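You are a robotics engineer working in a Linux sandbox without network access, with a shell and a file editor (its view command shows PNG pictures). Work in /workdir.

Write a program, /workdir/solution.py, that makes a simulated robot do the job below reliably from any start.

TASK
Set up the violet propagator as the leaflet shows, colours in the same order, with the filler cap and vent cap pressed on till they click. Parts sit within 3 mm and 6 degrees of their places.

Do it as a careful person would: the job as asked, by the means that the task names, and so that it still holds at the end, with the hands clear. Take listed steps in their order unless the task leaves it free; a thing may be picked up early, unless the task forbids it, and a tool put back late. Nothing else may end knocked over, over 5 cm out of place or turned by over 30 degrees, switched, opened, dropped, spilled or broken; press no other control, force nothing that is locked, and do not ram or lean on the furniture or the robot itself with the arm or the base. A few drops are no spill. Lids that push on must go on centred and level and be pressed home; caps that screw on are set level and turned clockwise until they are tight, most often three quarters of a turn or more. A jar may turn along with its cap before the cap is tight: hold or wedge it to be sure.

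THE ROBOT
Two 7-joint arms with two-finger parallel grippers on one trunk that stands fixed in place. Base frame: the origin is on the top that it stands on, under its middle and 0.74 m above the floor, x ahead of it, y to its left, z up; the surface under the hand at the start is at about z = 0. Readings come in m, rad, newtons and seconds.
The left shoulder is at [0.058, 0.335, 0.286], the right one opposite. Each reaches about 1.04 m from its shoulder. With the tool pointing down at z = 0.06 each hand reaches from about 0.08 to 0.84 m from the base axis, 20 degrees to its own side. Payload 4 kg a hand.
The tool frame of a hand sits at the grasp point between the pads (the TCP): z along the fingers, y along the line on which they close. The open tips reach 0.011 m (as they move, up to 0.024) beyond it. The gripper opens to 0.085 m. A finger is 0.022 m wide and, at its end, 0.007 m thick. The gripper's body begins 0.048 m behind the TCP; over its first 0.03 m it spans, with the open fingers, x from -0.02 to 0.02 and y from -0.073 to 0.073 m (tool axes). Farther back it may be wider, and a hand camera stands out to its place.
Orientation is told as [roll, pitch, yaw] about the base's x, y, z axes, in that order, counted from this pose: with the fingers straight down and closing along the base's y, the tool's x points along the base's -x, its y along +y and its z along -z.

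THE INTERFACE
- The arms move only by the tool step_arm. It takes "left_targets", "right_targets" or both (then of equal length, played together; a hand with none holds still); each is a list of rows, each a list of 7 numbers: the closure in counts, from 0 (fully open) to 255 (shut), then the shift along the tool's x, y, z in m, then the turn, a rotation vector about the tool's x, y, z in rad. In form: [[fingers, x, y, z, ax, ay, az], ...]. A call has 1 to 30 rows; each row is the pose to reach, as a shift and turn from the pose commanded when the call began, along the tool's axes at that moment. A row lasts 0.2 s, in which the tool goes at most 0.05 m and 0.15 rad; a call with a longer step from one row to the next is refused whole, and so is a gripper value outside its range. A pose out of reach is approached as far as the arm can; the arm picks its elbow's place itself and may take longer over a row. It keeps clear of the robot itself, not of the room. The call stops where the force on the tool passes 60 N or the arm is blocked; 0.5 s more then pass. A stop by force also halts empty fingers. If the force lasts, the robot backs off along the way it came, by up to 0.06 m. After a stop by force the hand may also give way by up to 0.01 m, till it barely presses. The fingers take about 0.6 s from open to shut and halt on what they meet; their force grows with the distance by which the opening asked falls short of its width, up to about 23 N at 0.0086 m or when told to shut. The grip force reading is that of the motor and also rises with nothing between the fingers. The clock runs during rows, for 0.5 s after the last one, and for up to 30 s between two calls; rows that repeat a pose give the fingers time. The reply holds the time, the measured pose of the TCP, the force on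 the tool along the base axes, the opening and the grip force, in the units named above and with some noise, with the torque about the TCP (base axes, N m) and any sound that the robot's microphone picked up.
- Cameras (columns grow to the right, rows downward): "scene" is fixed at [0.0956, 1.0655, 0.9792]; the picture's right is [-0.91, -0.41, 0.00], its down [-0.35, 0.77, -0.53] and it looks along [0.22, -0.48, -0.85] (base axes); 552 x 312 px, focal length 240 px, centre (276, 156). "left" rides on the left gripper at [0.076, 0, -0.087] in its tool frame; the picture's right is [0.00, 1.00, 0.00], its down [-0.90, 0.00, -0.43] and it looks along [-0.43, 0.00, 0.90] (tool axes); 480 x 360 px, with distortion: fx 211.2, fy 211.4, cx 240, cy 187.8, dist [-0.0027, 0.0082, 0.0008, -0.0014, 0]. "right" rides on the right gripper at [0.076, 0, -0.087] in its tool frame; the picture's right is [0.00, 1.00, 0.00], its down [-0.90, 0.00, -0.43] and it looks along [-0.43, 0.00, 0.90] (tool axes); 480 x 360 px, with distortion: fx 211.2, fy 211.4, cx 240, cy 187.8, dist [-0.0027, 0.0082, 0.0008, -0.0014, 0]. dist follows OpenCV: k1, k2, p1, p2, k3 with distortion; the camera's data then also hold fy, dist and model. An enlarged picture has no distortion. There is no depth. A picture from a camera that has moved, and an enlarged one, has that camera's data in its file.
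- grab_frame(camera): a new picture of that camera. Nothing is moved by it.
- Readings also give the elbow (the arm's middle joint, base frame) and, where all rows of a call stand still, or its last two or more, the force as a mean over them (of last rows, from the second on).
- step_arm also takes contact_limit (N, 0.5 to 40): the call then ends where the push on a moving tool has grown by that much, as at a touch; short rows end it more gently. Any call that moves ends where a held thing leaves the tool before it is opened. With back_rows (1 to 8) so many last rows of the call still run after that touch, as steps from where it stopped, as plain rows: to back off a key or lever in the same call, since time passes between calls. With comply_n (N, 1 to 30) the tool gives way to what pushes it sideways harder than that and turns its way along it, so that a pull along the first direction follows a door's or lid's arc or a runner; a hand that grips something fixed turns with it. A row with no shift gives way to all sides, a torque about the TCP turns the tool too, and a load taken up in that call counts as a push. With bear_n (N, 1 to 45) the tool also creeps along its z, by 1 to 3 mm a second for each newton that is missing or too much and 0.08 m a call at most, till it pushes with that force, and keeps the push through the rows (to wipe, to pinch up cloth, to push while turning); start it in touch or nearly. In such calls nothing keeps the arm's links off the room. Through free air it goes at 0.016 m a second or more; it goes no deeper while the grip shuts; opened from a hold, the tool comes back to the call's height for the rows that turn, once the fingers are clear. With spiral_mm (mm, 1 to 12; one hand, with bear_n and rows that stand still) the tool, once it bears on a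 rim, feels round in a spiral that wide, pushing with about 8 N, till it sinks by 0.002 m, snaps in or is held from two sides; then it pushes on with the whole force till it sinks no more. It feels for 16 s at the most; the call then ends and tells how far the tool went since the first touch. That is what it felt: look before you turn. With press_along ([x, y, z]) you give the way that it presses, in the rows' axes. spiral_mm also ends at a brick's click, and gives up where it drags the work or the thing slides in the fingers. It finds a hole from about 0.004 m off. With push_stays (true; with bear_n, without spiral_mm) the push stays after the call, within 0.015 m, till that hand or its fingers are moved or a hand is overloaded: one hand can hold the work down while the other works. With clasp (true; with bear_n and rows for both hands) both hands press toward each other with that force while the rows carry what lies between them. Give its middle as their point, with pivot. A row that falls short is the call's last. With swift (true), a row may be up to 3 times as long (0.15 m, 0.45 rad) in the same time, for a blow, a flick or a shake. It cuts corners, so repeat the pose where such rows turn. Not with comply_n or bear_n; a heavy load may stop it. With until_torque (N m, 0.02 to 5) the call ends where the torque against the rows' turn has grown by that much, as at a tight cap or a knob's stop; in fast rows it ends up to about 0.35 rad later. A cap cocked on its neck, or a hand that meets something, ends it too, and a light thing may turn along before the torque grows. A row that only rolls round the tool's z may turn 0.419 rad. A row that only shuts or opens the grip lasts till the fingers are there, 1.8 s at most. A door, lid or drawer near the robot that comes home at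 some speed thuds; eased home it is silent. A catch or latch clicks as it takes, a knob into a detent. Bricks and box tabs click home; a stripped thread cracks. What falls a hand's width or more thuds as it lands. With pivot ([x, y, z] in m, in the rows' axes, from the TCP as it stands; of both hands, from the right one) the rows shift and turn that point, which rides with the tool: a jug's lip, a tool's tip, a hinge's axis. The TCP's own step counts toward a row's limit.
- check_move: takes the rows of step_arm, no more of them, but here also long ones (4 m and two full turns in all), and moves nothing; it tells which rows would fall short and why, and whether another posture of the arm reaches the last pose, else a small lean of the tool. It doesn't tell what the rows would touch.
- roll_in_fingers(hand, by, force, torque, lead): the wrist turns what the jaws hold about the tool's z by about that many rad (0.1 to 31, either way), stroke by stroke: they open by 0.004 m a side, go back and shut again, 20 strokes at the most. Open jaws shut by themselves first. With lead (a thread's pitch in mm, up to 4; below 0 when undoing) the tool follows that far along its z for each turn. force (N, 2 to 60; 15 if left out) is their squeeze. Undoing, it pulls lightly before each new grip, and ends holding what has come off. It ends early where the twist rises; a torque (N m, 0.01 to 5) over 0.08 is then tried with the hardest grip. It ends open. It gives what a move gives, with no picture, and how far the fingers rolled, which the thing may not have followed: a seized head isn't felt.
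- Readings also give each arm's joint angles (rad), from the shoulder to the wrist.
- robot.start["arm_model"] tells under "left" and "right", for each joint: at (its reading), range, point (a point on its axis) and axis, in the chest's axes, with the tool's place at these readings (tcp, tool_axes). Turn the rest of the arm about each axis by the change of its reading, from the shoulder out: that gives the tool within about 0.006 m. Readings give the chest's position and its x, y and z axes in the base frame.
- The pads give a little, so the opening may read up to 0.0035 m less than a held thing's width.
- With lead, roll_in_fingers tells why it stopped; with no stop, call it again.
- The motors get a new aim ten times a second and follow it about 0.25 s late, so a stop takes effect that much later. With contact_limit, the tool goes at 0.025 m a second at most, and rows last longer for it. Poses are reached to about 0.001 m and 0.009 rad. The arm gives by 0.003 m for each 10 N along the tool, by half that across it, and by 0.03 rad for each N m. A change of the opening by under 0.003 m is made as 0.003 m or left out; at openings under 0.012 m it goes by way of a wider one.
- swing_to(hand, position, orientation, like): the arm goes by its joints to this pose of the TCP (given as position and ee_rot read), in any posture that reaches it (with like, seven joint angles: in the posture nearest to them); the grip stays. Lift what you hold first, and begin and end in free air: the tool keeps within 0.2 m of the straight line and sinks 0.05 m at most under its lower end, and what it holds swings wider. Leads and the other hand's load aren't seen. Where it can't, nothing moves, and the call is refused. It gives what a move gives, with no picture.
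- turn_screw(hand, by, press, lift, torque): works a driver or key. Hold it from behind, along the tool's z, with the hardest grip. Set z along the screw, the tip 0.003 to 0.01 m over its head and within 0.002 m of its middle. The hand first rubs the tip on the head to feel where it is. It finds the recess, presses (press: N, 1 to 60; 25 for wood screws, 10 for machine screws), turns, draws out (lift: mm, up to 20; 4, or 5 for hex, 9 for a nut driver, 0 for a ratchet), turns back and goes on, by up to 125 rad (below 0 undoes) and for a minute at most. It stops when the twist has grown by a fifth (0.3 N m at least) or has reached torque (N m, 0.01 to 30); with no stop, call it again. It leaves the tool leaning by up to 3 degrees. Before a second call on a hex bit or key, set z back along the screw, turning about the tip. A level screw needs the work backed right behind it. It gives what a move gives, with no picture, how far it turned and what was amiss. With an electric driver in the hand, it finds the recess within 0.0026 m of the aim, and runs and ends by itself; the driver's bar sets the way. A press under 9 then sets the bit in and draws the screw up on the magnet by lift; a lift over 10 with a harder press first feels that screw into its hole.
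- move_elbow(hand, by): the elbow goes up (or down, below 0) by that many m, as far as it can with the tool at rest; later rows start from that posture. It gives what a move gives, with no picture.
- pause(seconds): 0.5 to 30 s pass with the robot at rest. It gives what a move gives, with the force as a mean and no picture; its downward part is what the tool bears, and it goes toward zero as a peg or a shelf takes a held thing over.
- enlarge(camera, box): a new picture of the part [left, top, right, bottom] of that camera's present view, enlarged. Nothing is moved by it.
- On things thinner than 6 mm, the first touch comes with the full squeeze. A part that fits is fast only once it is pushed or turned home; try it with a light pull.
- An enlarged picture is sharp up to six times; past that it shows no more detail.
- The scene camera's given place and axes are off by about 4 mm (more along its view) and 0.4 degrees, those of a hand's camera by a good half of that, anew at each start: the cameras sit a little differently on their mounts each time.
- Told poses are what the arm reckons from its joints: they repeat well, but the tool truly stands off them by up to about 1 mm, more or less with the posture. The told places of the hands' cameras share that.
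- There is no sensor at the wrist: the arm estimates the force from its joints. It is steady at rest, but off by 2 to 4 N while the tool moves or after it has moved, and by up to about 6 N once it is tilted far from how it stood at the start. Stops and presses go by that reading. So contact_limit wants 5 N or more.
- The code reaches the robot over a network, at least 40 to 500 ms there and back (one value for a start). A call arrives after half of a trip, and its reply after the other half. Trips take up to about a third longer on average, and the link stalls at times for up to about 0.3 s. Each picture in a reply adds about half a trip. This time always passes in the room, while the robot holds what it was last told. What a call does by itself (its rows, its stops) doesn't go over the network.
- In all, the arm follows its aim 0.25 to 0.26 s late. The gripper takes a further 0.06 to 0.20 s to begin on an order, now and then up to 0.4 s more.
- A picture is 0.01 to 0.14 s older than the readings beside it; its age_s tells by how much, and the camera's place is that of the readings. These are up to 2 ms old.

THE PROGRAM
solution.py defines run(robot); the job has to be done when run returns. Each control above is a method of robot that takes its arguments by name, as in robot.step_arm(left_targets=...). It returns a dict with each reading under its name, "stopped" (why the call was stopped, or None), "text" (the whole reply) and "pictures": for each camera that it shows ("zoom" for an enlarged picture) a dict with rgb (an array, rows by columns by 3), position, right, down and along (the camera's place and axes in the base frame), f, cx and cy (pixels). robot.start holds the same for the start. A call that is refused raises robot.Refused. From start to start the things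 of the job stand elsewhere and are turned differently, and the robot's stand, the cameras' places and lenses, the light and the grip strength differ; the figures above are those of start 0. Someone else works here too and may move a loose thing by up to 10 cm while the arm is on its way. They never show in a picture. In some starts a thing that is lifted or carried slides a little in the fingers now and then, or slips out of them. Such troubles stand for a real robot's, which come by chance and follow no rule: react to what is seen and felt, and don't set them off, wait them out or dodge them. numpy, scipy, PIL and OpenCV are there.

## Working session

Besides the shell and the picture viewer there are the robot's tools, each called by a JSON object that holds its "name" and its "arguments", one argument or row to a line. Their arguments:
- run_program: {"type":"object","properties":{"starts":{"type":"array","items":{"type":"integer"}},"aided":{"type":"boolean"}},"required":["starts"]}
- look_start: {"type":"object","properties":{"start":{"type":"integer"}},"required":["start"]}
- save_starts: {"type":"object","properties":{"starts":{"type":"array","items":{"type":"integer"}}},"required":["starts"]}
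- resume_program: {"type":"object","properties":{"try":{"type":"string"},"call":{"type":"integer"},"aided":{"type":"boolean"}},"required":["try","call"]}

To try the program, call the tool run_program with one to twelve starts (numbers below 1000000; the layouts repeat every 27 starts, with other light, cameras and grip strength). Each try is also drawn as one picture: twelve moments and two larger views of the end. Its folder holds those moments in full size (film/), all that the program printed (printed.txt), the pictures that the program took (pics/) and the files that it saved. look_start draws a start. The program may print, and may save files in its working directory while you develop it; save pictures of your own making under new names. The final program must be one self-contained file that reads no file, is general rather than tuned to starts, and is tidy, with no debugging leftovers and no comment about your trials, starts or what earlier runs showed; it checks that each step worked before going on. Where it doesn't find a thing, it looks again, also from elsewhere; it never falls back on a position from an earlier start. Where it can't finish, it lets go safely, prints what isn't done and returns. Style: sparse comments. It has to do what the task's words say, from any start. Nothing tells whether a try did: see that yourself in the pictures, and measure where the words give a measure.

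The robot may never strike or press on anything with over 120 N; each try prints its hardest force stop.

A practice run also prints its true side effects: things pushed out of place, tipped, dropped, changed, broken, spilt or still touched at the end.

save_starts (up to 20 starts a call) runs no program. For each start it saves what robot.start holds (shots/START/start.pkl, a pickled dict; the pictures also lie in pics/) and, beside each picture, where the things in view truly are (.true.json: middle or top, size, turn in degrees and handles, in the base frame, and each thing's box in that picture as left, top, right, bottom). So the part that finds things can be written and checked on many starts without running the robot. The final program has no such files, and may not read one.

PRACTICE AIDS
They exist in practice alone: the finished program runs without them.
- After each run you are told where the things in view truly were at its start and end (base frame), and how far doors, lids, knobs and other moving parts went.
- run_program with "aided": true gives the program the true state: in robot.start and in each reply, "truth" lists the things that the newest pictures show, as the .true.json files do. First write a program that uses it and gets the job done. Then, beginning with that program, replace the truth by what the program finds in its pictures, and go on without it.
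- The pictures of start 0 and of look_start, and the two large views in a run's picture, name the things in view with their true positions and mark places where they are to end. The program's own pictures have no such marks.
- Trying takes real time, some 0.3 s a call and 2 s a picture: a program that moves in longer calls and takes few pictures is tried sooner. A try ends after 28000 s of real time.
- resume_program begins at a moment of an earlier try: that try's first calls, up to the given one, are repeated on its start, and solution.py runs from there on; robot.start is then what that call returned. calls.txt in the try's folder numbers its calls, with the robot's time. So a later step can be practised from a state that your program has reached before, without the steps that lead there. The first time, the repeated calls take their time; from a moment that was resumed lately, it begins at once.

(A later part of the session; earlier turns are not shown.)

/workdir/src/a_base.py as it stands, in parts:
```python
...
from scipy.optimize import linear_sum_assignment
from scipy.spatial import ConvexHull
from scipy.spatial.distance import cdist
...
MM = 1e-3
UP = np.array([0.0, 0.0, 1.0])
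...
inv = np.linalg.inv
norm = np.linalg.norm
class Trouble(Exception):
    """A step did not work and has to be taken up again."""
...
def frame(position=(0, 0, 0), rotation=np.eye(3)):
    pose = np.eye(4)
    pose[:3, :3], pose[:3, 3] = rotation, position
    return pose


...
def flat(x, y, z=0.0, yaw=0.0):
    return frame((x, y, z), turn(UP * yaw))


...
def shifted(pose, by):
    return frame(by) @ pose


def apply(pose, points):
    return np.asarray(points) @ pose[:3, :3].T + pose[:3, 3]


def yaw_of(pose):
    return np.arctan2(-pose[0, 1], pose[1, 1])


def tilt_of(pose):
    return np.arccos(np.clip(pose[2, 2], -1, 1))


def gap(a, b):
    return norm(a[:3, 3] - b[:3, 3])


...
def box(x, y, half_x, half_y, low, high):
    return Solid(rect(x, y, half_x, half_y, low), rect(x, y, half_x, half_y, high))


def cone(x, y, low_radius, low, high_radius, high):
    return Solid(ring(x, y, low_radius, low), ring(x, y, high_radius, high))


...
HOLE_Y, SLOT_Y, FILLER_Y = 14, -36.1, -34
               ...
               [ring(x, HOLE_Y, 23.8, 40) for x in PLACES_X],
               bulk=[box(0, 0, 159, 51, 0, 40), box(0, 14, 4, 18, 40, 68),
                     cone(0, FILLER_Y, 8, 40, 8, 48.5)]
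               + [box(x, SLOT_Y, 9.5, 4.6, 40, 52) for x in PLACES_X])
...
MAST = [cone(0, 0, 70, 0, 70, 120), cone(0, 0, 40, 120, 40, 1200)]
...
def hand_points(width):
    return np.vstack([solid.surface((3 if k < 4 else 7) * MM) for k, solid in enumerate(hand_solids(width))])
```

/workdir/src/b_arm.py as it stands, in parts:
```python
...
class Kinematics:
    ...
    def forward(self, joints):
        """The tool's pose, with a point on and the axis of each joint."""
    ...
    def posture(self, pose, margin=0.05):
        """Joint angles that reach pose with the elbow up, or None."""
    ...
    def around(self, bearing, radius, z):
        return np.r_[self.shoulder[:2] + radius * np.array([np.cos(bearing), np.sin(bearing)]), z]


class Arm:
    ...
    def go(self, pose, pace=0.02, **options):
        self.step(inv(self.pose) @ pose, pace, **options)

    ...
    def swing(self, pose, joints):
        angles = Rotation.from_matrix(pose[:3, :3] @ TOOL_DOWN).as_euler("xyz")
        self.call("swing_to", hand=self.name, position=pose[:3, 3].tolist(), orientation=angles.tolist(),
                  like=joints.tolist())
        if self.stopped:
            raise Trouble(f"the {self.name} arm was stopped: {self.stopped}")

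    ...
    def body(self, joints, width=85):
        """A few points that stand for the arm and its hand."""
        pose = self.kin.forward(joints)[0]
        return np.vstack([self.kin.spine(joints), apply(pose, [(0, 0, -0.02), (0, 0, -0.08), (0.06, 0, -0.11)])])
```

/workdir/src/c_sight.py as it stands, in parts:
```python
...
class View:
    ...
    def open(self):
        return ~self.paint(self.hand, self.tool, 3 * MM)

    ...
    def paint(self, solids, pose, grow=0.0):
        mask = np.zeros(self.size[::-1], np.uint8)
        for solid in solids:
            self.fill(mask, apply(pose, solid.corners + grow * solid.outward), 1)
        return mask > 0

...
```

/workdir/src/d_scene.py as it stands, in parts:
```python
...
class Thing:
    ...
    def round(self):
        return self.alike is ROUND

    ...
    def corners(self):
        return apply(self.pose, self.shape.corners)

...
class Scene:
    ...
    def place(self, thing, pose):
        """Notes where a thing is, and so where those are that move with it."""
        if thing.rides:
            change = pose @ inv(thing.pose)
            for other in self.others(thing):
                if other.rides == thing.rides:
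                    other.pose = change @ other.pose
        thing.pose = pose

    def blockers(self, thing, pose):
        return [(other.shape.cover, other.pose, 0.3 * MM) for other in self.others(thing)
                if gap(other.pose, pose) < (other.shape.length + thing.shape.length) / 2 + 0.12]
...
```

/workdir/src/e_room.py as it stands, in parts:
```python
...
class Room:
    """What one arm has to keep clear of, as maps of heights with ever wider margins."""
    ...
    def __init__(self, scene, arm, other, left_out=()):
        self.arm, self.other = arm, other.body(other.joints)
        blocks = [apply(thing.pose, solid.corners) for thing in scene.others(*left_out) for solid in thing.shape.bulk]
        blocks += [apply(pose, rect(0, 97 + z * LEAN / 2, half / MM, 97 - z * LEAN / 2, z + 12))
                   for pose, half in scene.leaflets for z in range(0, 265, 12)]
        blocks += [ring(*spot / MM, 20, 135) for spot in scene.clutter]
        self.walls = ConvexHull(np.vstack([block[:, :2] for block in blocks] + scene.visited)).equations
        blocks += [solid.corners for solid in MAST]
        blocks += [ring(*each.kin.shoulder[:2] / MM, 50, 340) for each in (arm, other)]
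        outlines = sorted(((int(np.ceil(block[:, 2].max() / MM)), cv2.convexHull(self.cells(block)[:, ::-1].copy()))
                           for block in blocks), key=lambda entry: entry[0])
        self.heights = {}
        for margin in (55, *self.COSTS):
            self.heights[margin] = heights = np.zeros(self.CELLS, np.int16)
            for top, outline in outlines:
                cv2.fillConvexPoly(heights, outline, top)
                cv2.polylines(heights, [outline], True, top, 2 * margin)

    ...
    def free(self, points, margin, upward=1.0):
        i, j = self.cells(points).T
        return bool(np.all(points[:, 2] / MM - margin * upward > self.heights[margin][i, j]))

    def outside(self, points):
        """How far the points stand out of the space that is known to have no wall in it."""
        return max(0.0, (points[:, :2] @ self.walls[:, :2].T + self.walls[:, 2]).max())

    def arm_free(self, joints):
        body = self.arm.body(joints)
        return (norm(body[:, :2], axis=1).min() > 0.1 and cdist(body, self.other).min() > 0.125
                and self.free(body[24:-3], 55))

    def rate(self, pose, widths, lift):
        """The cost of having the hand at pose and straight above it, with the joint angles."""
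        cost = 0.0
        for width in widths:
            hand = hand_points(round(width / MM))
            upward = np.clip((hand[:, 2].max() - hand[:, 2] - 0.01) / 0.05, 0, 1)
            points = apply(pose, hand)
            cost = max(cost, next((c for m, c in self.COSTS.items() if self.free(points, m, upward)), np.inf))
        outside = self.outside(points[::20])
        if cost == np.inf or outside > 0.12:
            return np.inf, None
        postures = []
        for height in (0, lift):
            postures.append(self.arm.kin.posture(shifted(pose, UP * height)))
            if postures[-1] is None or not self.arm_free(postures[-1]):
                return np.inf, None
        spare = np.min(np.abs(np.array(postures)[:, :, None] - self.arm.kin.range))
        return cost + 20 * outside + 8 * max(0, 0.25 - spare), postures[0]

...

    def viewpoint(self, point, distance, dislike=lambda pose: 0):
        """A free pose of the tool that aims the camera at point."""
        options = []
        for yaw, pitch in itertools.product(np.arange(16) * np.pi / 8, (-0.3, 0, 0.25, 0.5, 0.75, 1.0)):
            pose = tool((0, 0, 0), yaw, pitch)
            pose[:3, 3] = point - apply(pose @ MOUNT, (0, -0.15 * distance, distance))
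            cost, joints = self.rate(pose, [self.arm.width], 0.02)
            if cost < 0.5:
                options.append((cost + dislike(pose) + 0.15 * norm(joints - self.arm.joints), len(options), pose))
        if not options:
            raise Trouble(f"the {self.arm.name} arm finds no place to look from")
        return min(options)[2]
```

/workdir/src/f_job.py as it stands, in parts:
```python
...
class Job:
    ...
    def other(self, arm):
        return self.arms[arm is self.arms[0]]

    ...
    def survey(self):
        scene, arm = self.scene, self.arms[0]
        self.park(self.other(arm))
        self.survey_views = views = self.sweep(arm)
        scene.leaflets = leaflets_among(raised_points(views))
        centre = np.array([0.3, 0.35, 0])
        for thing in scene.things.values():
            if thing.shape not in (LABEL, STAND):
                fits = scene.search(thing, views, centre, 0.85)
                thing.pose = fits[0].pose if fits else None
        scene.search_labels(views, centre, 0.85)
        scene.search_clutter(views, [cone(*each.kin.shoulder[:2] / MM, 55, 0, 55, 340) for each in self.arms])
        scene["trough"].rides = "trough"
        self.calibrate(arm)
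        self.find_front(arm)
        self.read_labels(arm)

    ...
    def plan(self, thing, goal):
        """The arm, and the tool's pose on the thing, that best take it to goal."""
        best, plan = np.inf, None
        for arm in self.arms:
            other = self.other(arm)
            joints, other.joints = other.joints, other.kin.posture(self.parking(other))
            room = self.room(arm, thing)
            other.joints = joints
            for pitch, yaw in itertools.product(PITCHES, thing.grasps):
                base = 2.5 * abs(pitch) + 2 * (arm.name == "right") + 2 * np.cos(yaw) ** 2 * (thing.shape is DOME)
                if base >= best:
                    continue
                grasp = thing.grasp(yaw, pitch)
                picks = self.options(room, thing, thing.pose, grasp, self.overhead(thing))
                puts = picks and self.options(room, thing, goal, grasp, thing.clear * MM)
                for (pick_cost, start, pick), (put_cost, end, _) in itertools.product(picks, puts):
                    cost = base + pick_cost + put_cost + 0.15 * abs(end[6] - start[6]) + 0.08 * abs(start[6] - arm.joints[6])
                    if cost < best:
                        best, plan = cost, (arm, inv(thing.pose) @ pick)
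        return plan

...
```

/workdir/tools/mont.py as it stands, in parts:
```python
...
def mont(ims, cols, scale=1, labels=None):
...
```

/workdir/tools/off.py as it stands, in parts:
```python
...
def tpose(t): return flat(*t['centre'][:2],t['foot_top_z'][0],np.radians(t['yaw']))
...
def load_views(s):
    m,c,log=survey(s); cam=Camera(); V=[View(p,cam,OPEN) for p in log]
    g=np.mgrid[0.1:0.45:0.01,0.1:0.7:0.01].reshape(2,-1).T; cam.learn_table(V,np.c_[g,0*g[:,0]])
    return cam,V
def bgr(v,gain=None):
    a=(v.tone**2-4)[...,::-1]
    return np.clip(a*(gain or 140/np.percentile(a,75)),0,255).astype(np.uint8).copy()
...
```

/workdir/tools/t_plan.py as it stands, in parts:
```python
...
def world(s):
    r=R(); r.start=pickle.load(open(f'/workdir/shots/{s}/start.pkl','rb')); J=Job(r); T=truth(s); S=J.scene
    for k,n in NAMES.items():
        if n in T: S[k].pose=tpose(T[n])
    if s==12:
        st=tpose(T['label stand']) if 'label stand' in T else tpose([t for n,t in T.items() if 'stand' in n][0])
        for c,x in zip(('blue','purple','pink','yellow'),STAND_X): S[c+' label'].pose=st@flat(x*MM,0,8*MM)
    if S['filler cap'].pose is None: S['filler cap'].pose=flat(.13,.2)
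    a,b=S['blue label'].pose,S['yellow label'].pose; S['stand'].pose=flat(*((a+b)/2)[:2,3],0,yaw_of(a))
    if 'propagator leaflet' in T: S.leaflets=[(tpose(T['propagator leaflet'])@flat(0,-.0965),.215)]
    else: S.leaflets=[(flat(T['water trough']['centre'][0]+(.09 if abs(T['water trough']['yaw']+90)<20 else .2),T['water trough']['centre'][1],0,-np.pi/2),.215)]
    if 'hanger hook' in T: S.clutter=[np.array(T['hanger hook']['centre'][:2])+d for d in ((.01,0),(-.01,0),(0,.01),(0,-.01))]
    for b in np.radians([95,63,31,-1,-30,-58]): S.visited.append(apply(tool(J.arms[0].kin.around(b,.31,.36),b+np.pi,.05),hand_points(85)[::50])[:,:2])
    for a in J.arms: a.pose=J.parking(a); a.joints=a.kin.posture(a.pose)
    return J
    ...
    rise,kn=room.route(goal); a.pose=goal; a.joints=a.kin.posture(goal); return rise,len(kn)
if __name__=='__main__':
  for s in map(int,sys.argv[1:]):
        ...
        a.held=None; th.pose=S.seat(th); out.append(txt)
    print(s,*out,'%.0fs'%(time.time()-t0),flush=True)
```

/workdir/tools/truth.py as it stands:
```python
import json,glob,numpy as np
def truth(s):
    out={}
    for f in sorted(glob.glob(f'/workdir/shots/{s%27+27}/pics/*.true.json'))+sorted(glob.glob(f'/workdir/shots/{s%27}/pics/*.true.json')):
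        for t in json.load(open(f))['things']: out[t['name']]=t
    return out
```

```bash
cd /workdir && python3 - <<'E'
s=open('src/a_base.py').read()
s=s.replace('''bulk=[box(0, 0, 159, 51, 0, 40), box(0, 14, 4, 18, 40, 68),
                     cone(0, FILLER_Y, 8, 40, 8, 48.5)]''','''bulk=[box(0, 0, 159, 51, 0, 40), box(0, 14, 4, 18, 40, 68)]''')
open('src/a_base.py','w').write(s)
s=open('src/e_room.py').read()
s=s.replace('''        self.walls = ConvexHull(np.vstack([block[:, :2] for block in blocks] + scene.visited)).equations
''','''        self.walls = ConvexHull(np.vstack([block[:, :2] for block in blocks] + scene.visited)).equations
''')
open('src/e_room.py','w').write(s)
s=open('src/d_scene.py').read()
s=s.replace('''        thing.pose = pose

    def blockers''','''        thing.pose = pose
        self.visited.append(thing.corners[:, :2])

    def blockers''')
open('src/d_scene.py','w').write(s)
s=open('src/f_job.py').read()
s=s.replace("                thing.pose = fits[0].pose if fits else None\n","                if fits:\n                    scene.place(thing, fits[0].pose)\n")
open('src/f_job.py','w').write(s)
s=open('tools/t_plan.py').read()
s=s.replace("if n in T: S[k].pose=tpose(T[n])","if n in T: S.place(S[k],tpose(T[n]))")
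s=s.replace("    print(s,*out,","    print(s,*[o for o in out if len(o)>9 or 'R' in o or o[:2]=='do'],")
open('tools/t_plan.py','w').write(s)
E
(python3 tools/t_plan.py $(seq 0 2 25) > v/p0.txt 2>&1 &) ; python3 tools/t_plan.py $(seq 1 2 25); sleep 15; cat v/p0.txt
```

```text
1 dod:0 vec:0(2.3,1.0) 9s
3 dod:0 8s
5 blp:-0.45(2.0,1.0) pil:-0.30(1.8,0.4) dod:0.30!the left arm finds no free way 10s
7 dod:0.45 vec:0(1.1,1.0) 9s
9 dod:0.45!the left arm finds no free way 8s
11 dod:0.30 9s
13 dod:0 vec:0(1.5,1.0) 10s
15 dod:0 8s
17 fic:R0.15 dod:0 11s
19 dod:0!the left arm finds no free way 8s
21 pip:-0.15!the left arm finds no free way dod:0 7s
23 fic:-0.60(0.0,2.2) dod:-0.15!the left arm finds no free way 9s
25 fic:R0.45!the right arm finds no free way dod:0 10s
0 dod:0 vec:0(0.0,1.2) 9s
2 fic:R-0.45 dod:0!the left arm finds no free way 9s
4 bll:-0.15(1.1,0.4) dod:-0.30 9s
6 dod:0 8s
8 dod:0 8s
10 bll:-0.60(1.5,0.4) dod:0 10s
12 pip:R0!the right arm finds no free way yep:0.30!the left arm finds no free way pup:0.75!the left arm finds no free way yel:R-0.60(1.3,0.4) dod:0 11s
14 dod:0.30!the left arm finds no free way 9s
16 dod:0 8s
18 bll:-0.45(1.3,0.4) dod:-0.30!the left arm finds no free way 9s
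20 dod:0 8s
22 blue label:NONE purple label:NONE dod:-0.15 8s
24 blp:-0.75(0.6,3.0) fic:-0.60(0.0,2.3) dod:0 10s
```

```bash
cd /workdir && cat > tools/t_why.py <<'E'
__name__='x'
exec(open('/workdir/tools/t_plan.py').read().replace("if __name__=='__main__':","def main():"))
why=[]
def passable(self,start,end):
    arm=self.arm; points=hand_points(round(arm.width/MM))[::2]
    if arm.held: points=np.vstack([points,apply(arm.grip,arm.held.shape.skin)])
    count=int(np.ceil(np.max(np.abs(end-start)*(50,50,40,40,25,25,15))))+1
    for k,j in enumerate(np.linspace(start,end,count)):
        P=arm.kin.forward(j)[0]; w=apply(P,points); b=arm.body(j)
        r='free' if not self.free(w,15) else 'mast' if norm(b[:,:2],axis=1).min()<=.1 else 'other' if cdist(b,self.other).min()<=.125 else 'fore' if not self.free(b[24:-3],55) else 'out' if self.outside(w[::20])>=.13 else None
        if r: why.append(f'{r}@{k/count:.1f}z{P[2,3]:.2f}'); return False
    return True
Room.passable=passable
_r=Room.route
def route(s,g):
    why.clear()
    try: return _r(s,g)
    except Trouble: print('   ',s.arm.name,s.arm.held and s.arm.held.name,s.arm.joints.round(1),s.arm.kin.posture(g).round(1),why[::3][-8:]); raise
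Room.route=route
main()
E
python3 tools/t_why.py 5 9 19 21 23 25 2 12 14 18 | grep '^  '
```

```text
    left dome [-1.3  1.2  0.   0.3  0.   1.3 -0.1] [-1.1  0.3  0.   1.9 -0.4  0.8  1.3] ['free@0.4z0.19', 'free@0.4z0.19', 'free@0.5z0.16', 'free@1.0z0.20']
    left dome [-1.1  1.1  0.   0.6  0.3  1.1 -0.7] [-0.6  0.6  0.   1.4  0.3  1.5 -2.5] ['free@0.2z0.15', 'free@0.1z0.12', 'free@0.3z0.16', 'free@0.5z0.18', 'free@0.3z0.19', 'free@0.6z0.24']
    left dome [-1.4  1.2  0.   0.3 -0.   1.6  2.7] [-0.7  0.4  0.   1.7  0.   1.   0.6] ['free@0.5z0.20', 'free@0.3z0.12', 'free@0.8z0.18', 'free@0.9z0.20']
    left None [ 0.4  0.5  0.   1.8 -0.   0.9 -0.4] [0.8 1.3 0.  0.4 0.1 1.4 2.8] ['free@0.2z0.14', 'free@0.8z0.07', 'free@0.7z0.15']
    left dome [-1.1  1.2  0.   0.4  0.1  1.4  2.6] [-0.6  0.3  0.   1.8  0.1  1.1  0.5] ['free@0.4z0.19', 'free@0.2z0.12', 'free@0.5z0.18', 'free@0.6z0.20']
    right filler cap [ 1.2  0.6  0.   2.  -1.2  0.2  1.6] [ 1.3  1.3  0.   0.3  0.4  1.4 -1.4] ['other@0.2z0.08', 'free@0.8z0.09', 'free@0.9z0.11']
    left dome [-0.8  0.9  0.   1.  -0.   1.3  2.6] [-0.1  0.3  0.   1.9 -0.   1.   0.1] ['free@0.2z0.16', 'free@0.2z0.12', 'free@0.2z0.16', 'free@0.3z0.17', 'free@0.2z0.20', 'free@0.4z0.22', 'free@0.2z0.29', 'free@0.3z0.36']
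    right None [-0.  -0.2  0.   1.6  0.   1.8 -1.5] [2.  0.3 0.  2.4 0.  0.4 2.3] ['free@0.5z0.30', 'free@0.3z0.14', 'free@0.4z0.18', 'free@0.7z0.27', 'free@0.5z0.23', 'free@0.3z0.29', 'free@0.4z0.36', 'free@0.7z0.42']
    left None [ 0.4  0.5  0.   1.9 -0.4  0.9 -1. ] [ 1.4  1.   0.   1.   0.   0.9 -0.1] ['free@0.1z0.12', 'free@0.1z0.12', 'free@0.5z0.15', 'free@0.4z0.19', 'free@0.4z0.19', 'free@0.2z0.24', 'other@0.6z0.32', 'other@0.5z0.38']
    left None [ 0.4  0.5  0.   1.9 -0.4  0.9 -1. ] [ 2.1  0.8  0.   1.8  1.3  0.7 -2.3] ['mast@0.1z0.16', 'mast@0.2z0.19', 'mast@0.6z0.16', 'mast@0.3z0.23', 'mast@0.1z0.31', 'mast@0.2z0.36', 'mast@0.6z0.36', 'mast@0.2z0.44']
    left dome [-1.1  1.2  0.   0.4  0.2  1.3 -0.6] [-1.2  0.2  0.   2.  -0.2  1.2  2.6] ['free@0.6z0.20', 'free@0.1z0.13', 'free@0.5z0.18', 'free@0.8z0.20']
    left dome [-1.1  1.1  0.   0.6  0.2  1.2  2.4] [-0.6  0.5  0.   1.6  0.2  1.3  0.5] ['free@0.3z0.16', 'free@0.2z0.12', 'free@0.4z0.17', 'free@0.5z0.19', 'free@0.4z0.20', 'free@0.8z0.25']
```

```bash
cd /workdir && python3 - <<'E'
s=open('src/e_room.py').read()
a=s.index("    def passable(self"); b=s.index("    def viewpoint(self")
s=s[:a]+'''    def passable(self, start, end, margin):
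        arm = self.arm
        points = hand_points(round(arm.width / MM))[::2]
        if arm.held:
            points = np.vstack([points, apply(arm.grip, arm.held.shape.skin[::2])])
        count = int(np.max(np.abs(end - start) * (50, 50, 40, 40, 25, 25, 15)) * (15 / margin) ** 0.5) + 1
        for part in self.dice.permutation(np.linspace(0, 1, count + 1)):
            joints = start + part * (end - start)
            pose = arm.kin.forward(joints)[0]
            world = apply(pose, points)
            if (not self.free(world, margin) or self.outside(world[::20]) > 0.13 or not self.arm_free(joints)
                    or arm.held and tilt_of(pose @ arm.grip @ inv(arm.pose @ arm.grip)) > 0.4):
                return False
        return True

    def waypoint(self, start, end):
        """A posture somewhere between two others, or None."""
        arm = self.arm
        along, turned = (arm.kin.forward(start + part * (end - start))[0] for part in self.dice.uniform(-0.1, 1.1, 2))
        if arm.held:
            turned = flat(0, 0, 0, yaw_of(turned) - yaw_of(arm.pose)) @ arm.pose
        bearing = arm.kin.bearing(along[:3, 3]) + self.dice.normal(0, 0.2)
        position = arm.kin.around(bearing, self.dice.uniform(0.14, 0.66), self.dice.uniform(0.12, 0.42))
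        return arm.kin.posture(frame(position, turned[:3, :3]))

    def route(self, goal):
        """Postures that lead from over the hand's place to over the goal."""
        arm, ends = self.arm, []
        for pose in (arm.pose, goal):
            lifted = [(rise, arm.kin.posture(shifted(pose, UP * rise), 0.02)) for rise in (0, 0.03, 0.06, 0.1, 0.16, 0.24)]
            ends.append([(rise, joints) for rise, joints in lifted if joints is not None and arm.held_up(joints)])
        ends[0] = [(0, arm.joints)] + [entry for entry in ends[0] if entry[0]]
        for margin, extra in ((15, 0), (15, 100), (8, 250), (4, 250)) if ends[1] else ():
            entries = ends[0] + ends[1] + [(0, self.waypoint(arm.joints, ends[1][0][1])) for _ in range(extra)]
            role = [0] * len(ends[0]) + [1] * len(ends[1]) + [2] * extra
            kept = [k for k, (_, joints) in enumerate(entries) if joints is not None and self.passable(joints, joints, margin)]
            nodes = np.array([entries[k][1] for k in kept]).reshape(-1, 7)
            costs = np.full((len(kept) + 2,) * 2, np.inf)
            costs[:-2, :-2] = cdist(nodes, nodes, w=(1, 4, 1, 1, 0.5, 0.5, 0.3)) + 0.3
            for node, k in enumerate(kept):
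                if role[k] < 2:
                    costs[node, role[k] - 2] = costs[role[k] - 2, node] = 0.01 + 6 * entries[k][0]
            checked = set()
            for _ in range(400):
                before = dijkstra(costs, indices=len(kept), return_predecessors=True)[1]
                if before[-1] < 0:
                    break
                path = [before[-1]]
                while before[path[0]] != len(kept):
                    path.insert(0, before[path[0]])
                for a, b in zip(path, path[1:]):
                    if (a, b) not in checked and not self.passable(nodes[a], nodes[b], margin):
                        costs[a, b] = costs[b, a] = np.inf
                        break
                    checked.add((a, b))
                else:
                    return entries[kept[path[0]]][0], nodes[path]
        raise Trouble(f"the {arm.name} arm finds no free way")

    def travel(self, goal):
        arm = self.arm
        rise, knots = self.route(goal)
        if rise:
            arm.rise(rise)
        for start, end in zip(knots, knots[1:]):
            hops = int(np.max(np.abs(end - start) / (0.8, 0.8, 1.5, 1.2, 1.5, 1.5, 2.6))) + 1
            for joints in np.linspace(start, end, hops + 1)[1:]:
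                arm.swing(arm.kin.forward(joints)[0], joints)
        if gap(arm.pose, goal) > 4 * MM:
            arm.go(goal)

'''+s[b:]
s=s.replace(" if joints is not None and arm.held_up(joints)])"," if joints is not None])")
s=s.replace("        self.arm, self.other = arm, other.body(other.joints)\n","        self.arm, self.other, self.dice = arm, other.body(other.joints), np.random.default_rng(0)\n")
s=s.replace("return cost + 20 * outside + 8 * max(0, 0.25 - spare), postures[0]","return cost + 20 * outside + 8 * max(0, 0.25 - spare) + 3 * max(0, 0.7 - postures[1][3]), postures[0]")
open('src/e_room.py','w').write(s)
s=open('src/a_base.py').read()
s=s.replace("from scipy.spatial import ConvexHull","from scipy.sparse.csgraph import dijkstra\nfrom scipy.spatial import ConvexHull")
open('src/a_base.py','w').write(s)
s=open('src/f_job.py').read()
s=s.replace("base = 2.5 * abs(pitch) + 2 *","base = 2.5 * abs(pitch) - 0.7 * pitch + 3 *")
open('src/f_job.py','w').write(s)
E
python3 - <<'E'
exec(open('/workdir/tools/off.py').read())
ims=[]
for s,k in ((12,0),(12,1),(0,0),(4,1),(0,9),(12,10)):
    cam,V=load_views(s); v=V[k]; im=bgr(v)
    for so in MAST[:1]+[cone(0,0,40,120,40,300),cone(58,335,50,0,50,250),cone(58,-335,50,0,50,250)]:
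        m=v.paint([so],np.eye(4)).astype(np.uint8); cv2.drawContours(im,cv2.findContours(m,0,1)[0],-1,(255,255,0),1)
    ims.append(im)
cv2.imwrite('/workdir/v/a.png',mont(ims,3,1.3))
E
(python3 tools/t_plan.py $(seq 0 2 25) > v/p0.txt 2>&1 &) ; python3 tools/t_plan.py $(seq 1 2 25); sleep 25; cat v/p0.txt
```

```text
1 dod:0 vec:0(2.3,1.0) 8s
3 dod:0.30 8s
5 blp:-0.45(2.0,1.0) pil:0.30(1.8,0.4) bll:0.45(1.1,0.4) dod:0.45 9s
7 dod:0.45 vec:0(1.1,1.0) 9s
9 dod:0.45 9s
11 pil:0.30(0.4,1.5) dod:0.45 8s
13 dod:0 vec:0(1.5,1.0) 8s
15 dod:0 7s
17 fic:-0.15(2.0,1.0) dod:0 vec:0.15(1.7,1.0) 8s
19 dod:-0.15 9s
21 dod:0 9s
23 fic:-0.30(0.8,2.2) dod:0.30 8s
25 fic:-0.30(0.7,2.5) dod:0 8s
0 yep:0.30(0.0,1.5) dod:0 vec:0(0.0,1.2) 9s
2 yep:-0.45(1.3,0.4) fic:R0.60 dod:0 9s
4 bll:-0.15(1.1,0.4) pul:0(1.1,0.6) dod:0.30 9s
6 hoh:0(1.2,0.0) pip:-0.45(1.2,0.4) dod:0 8s
8 dod:0 7s
10 pup:-0.45(1.2,0.4) bll:-0.60(1.5,0.4) dod:0 9s
12 pip:0.75!the left arm finds no free way pup:0.75!the left arm finds no free way yel:R-0.60(1.3,0.4) dod:0 28s
14 bll:0(1.8,0.4) dod:0.45 9s
16 dod:-0.15 8s
18 bll:0.45(1.3,0.6) dod:0.45 8s
20 dod:0.30 7s
22 blue label:NONE purple label:NONE dod:-0.15 7s
24 blp:-0.75(0.6,3.0) pul:0.15(1.3,0.5) fic:-0.60(0.0,2.3) dod:-0.15 8s
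```

View /workdir/v/a.png

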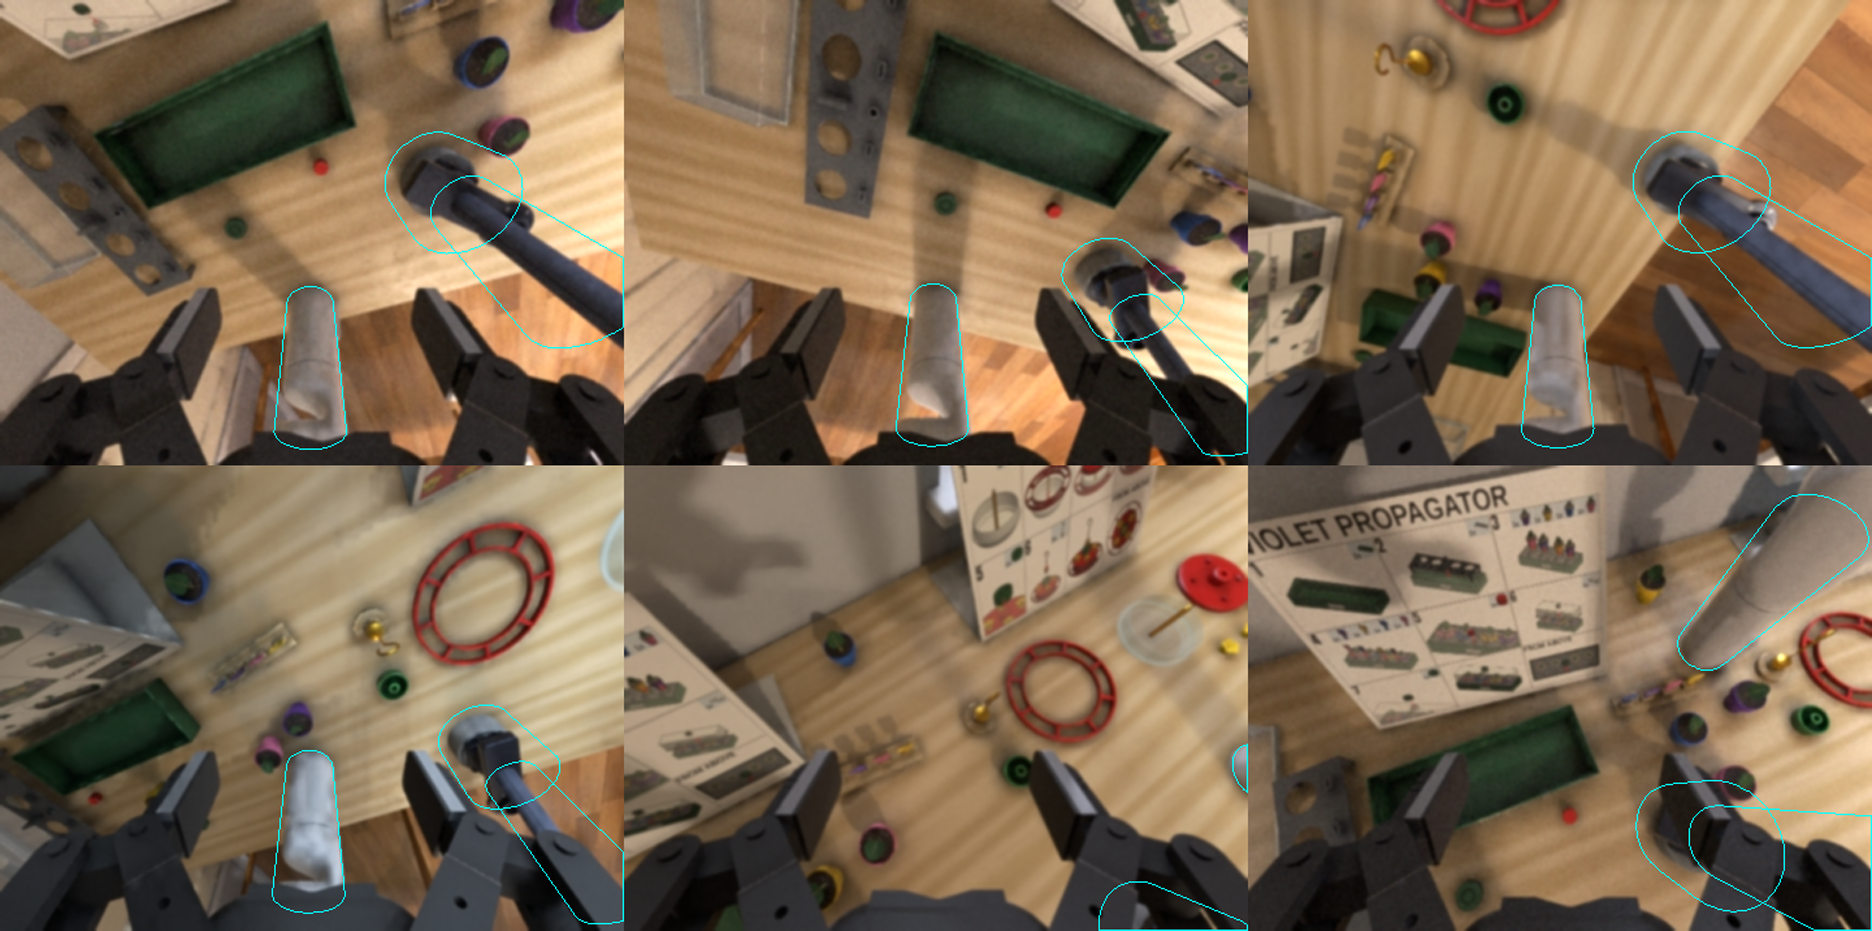

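```bash
cd /workdir; ls; wc -l src/*.py tools/*.py; cat tools/build.sh
```

```text
pics
runs
shots
solution.py
src
start0
tools
v
   237 src/a_base.py
   138 src/b_arm.py
   241 src/c_sight.py
   289 src/d_scene.py
   146 src/e_room.py
   273 src/f_job.py
    93 tools/eng.py
    19 tools/fit_holder.py
    46 tools/fit_rest.py
    64 tools/lib0.py
    91 tools/lib1.py
    14 tools/mont.py
    29 tools/off.py
     9 tools/show_survey.py
    36 tools/stats.py
    13 tools/t.py
    24 tools/t_find.py
    40 tools/t_plan.py
    20 tools/t_why.py
    77 tools/tail_dev.py
    21 tools/tail_survey.py
     6 tools/truth.py
  1926 total
#!/bin/bash
# build.sh final | dev [main.py] [state.pkl]
cd /workdir
cat src/[a-f]_*.py > solution.py
if [ "$1" = dev ]; then
  cat tools/tail_dev.py >> solution.py
  [ -n "$2" ] && [ "$2" != - ] && cat "$2" >> solution.py
  [ -n "$3" ] && python3 - "$3" >> solution.py <<'P'
import sys,base64,re
f=sys.argv[1]
print("import base64\nRESUME=pickle.loads(base64.b64decode(%r)); RESUME['calls']=%d"%(base64.b64encode(open(f,'rb').read()).decode(),int(re.findall(r'state(\d+)',f)[0])))
P
fi
python3 -c "import ast;ast.parse(open('solution.py').read())" && wc -l solution.py
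```

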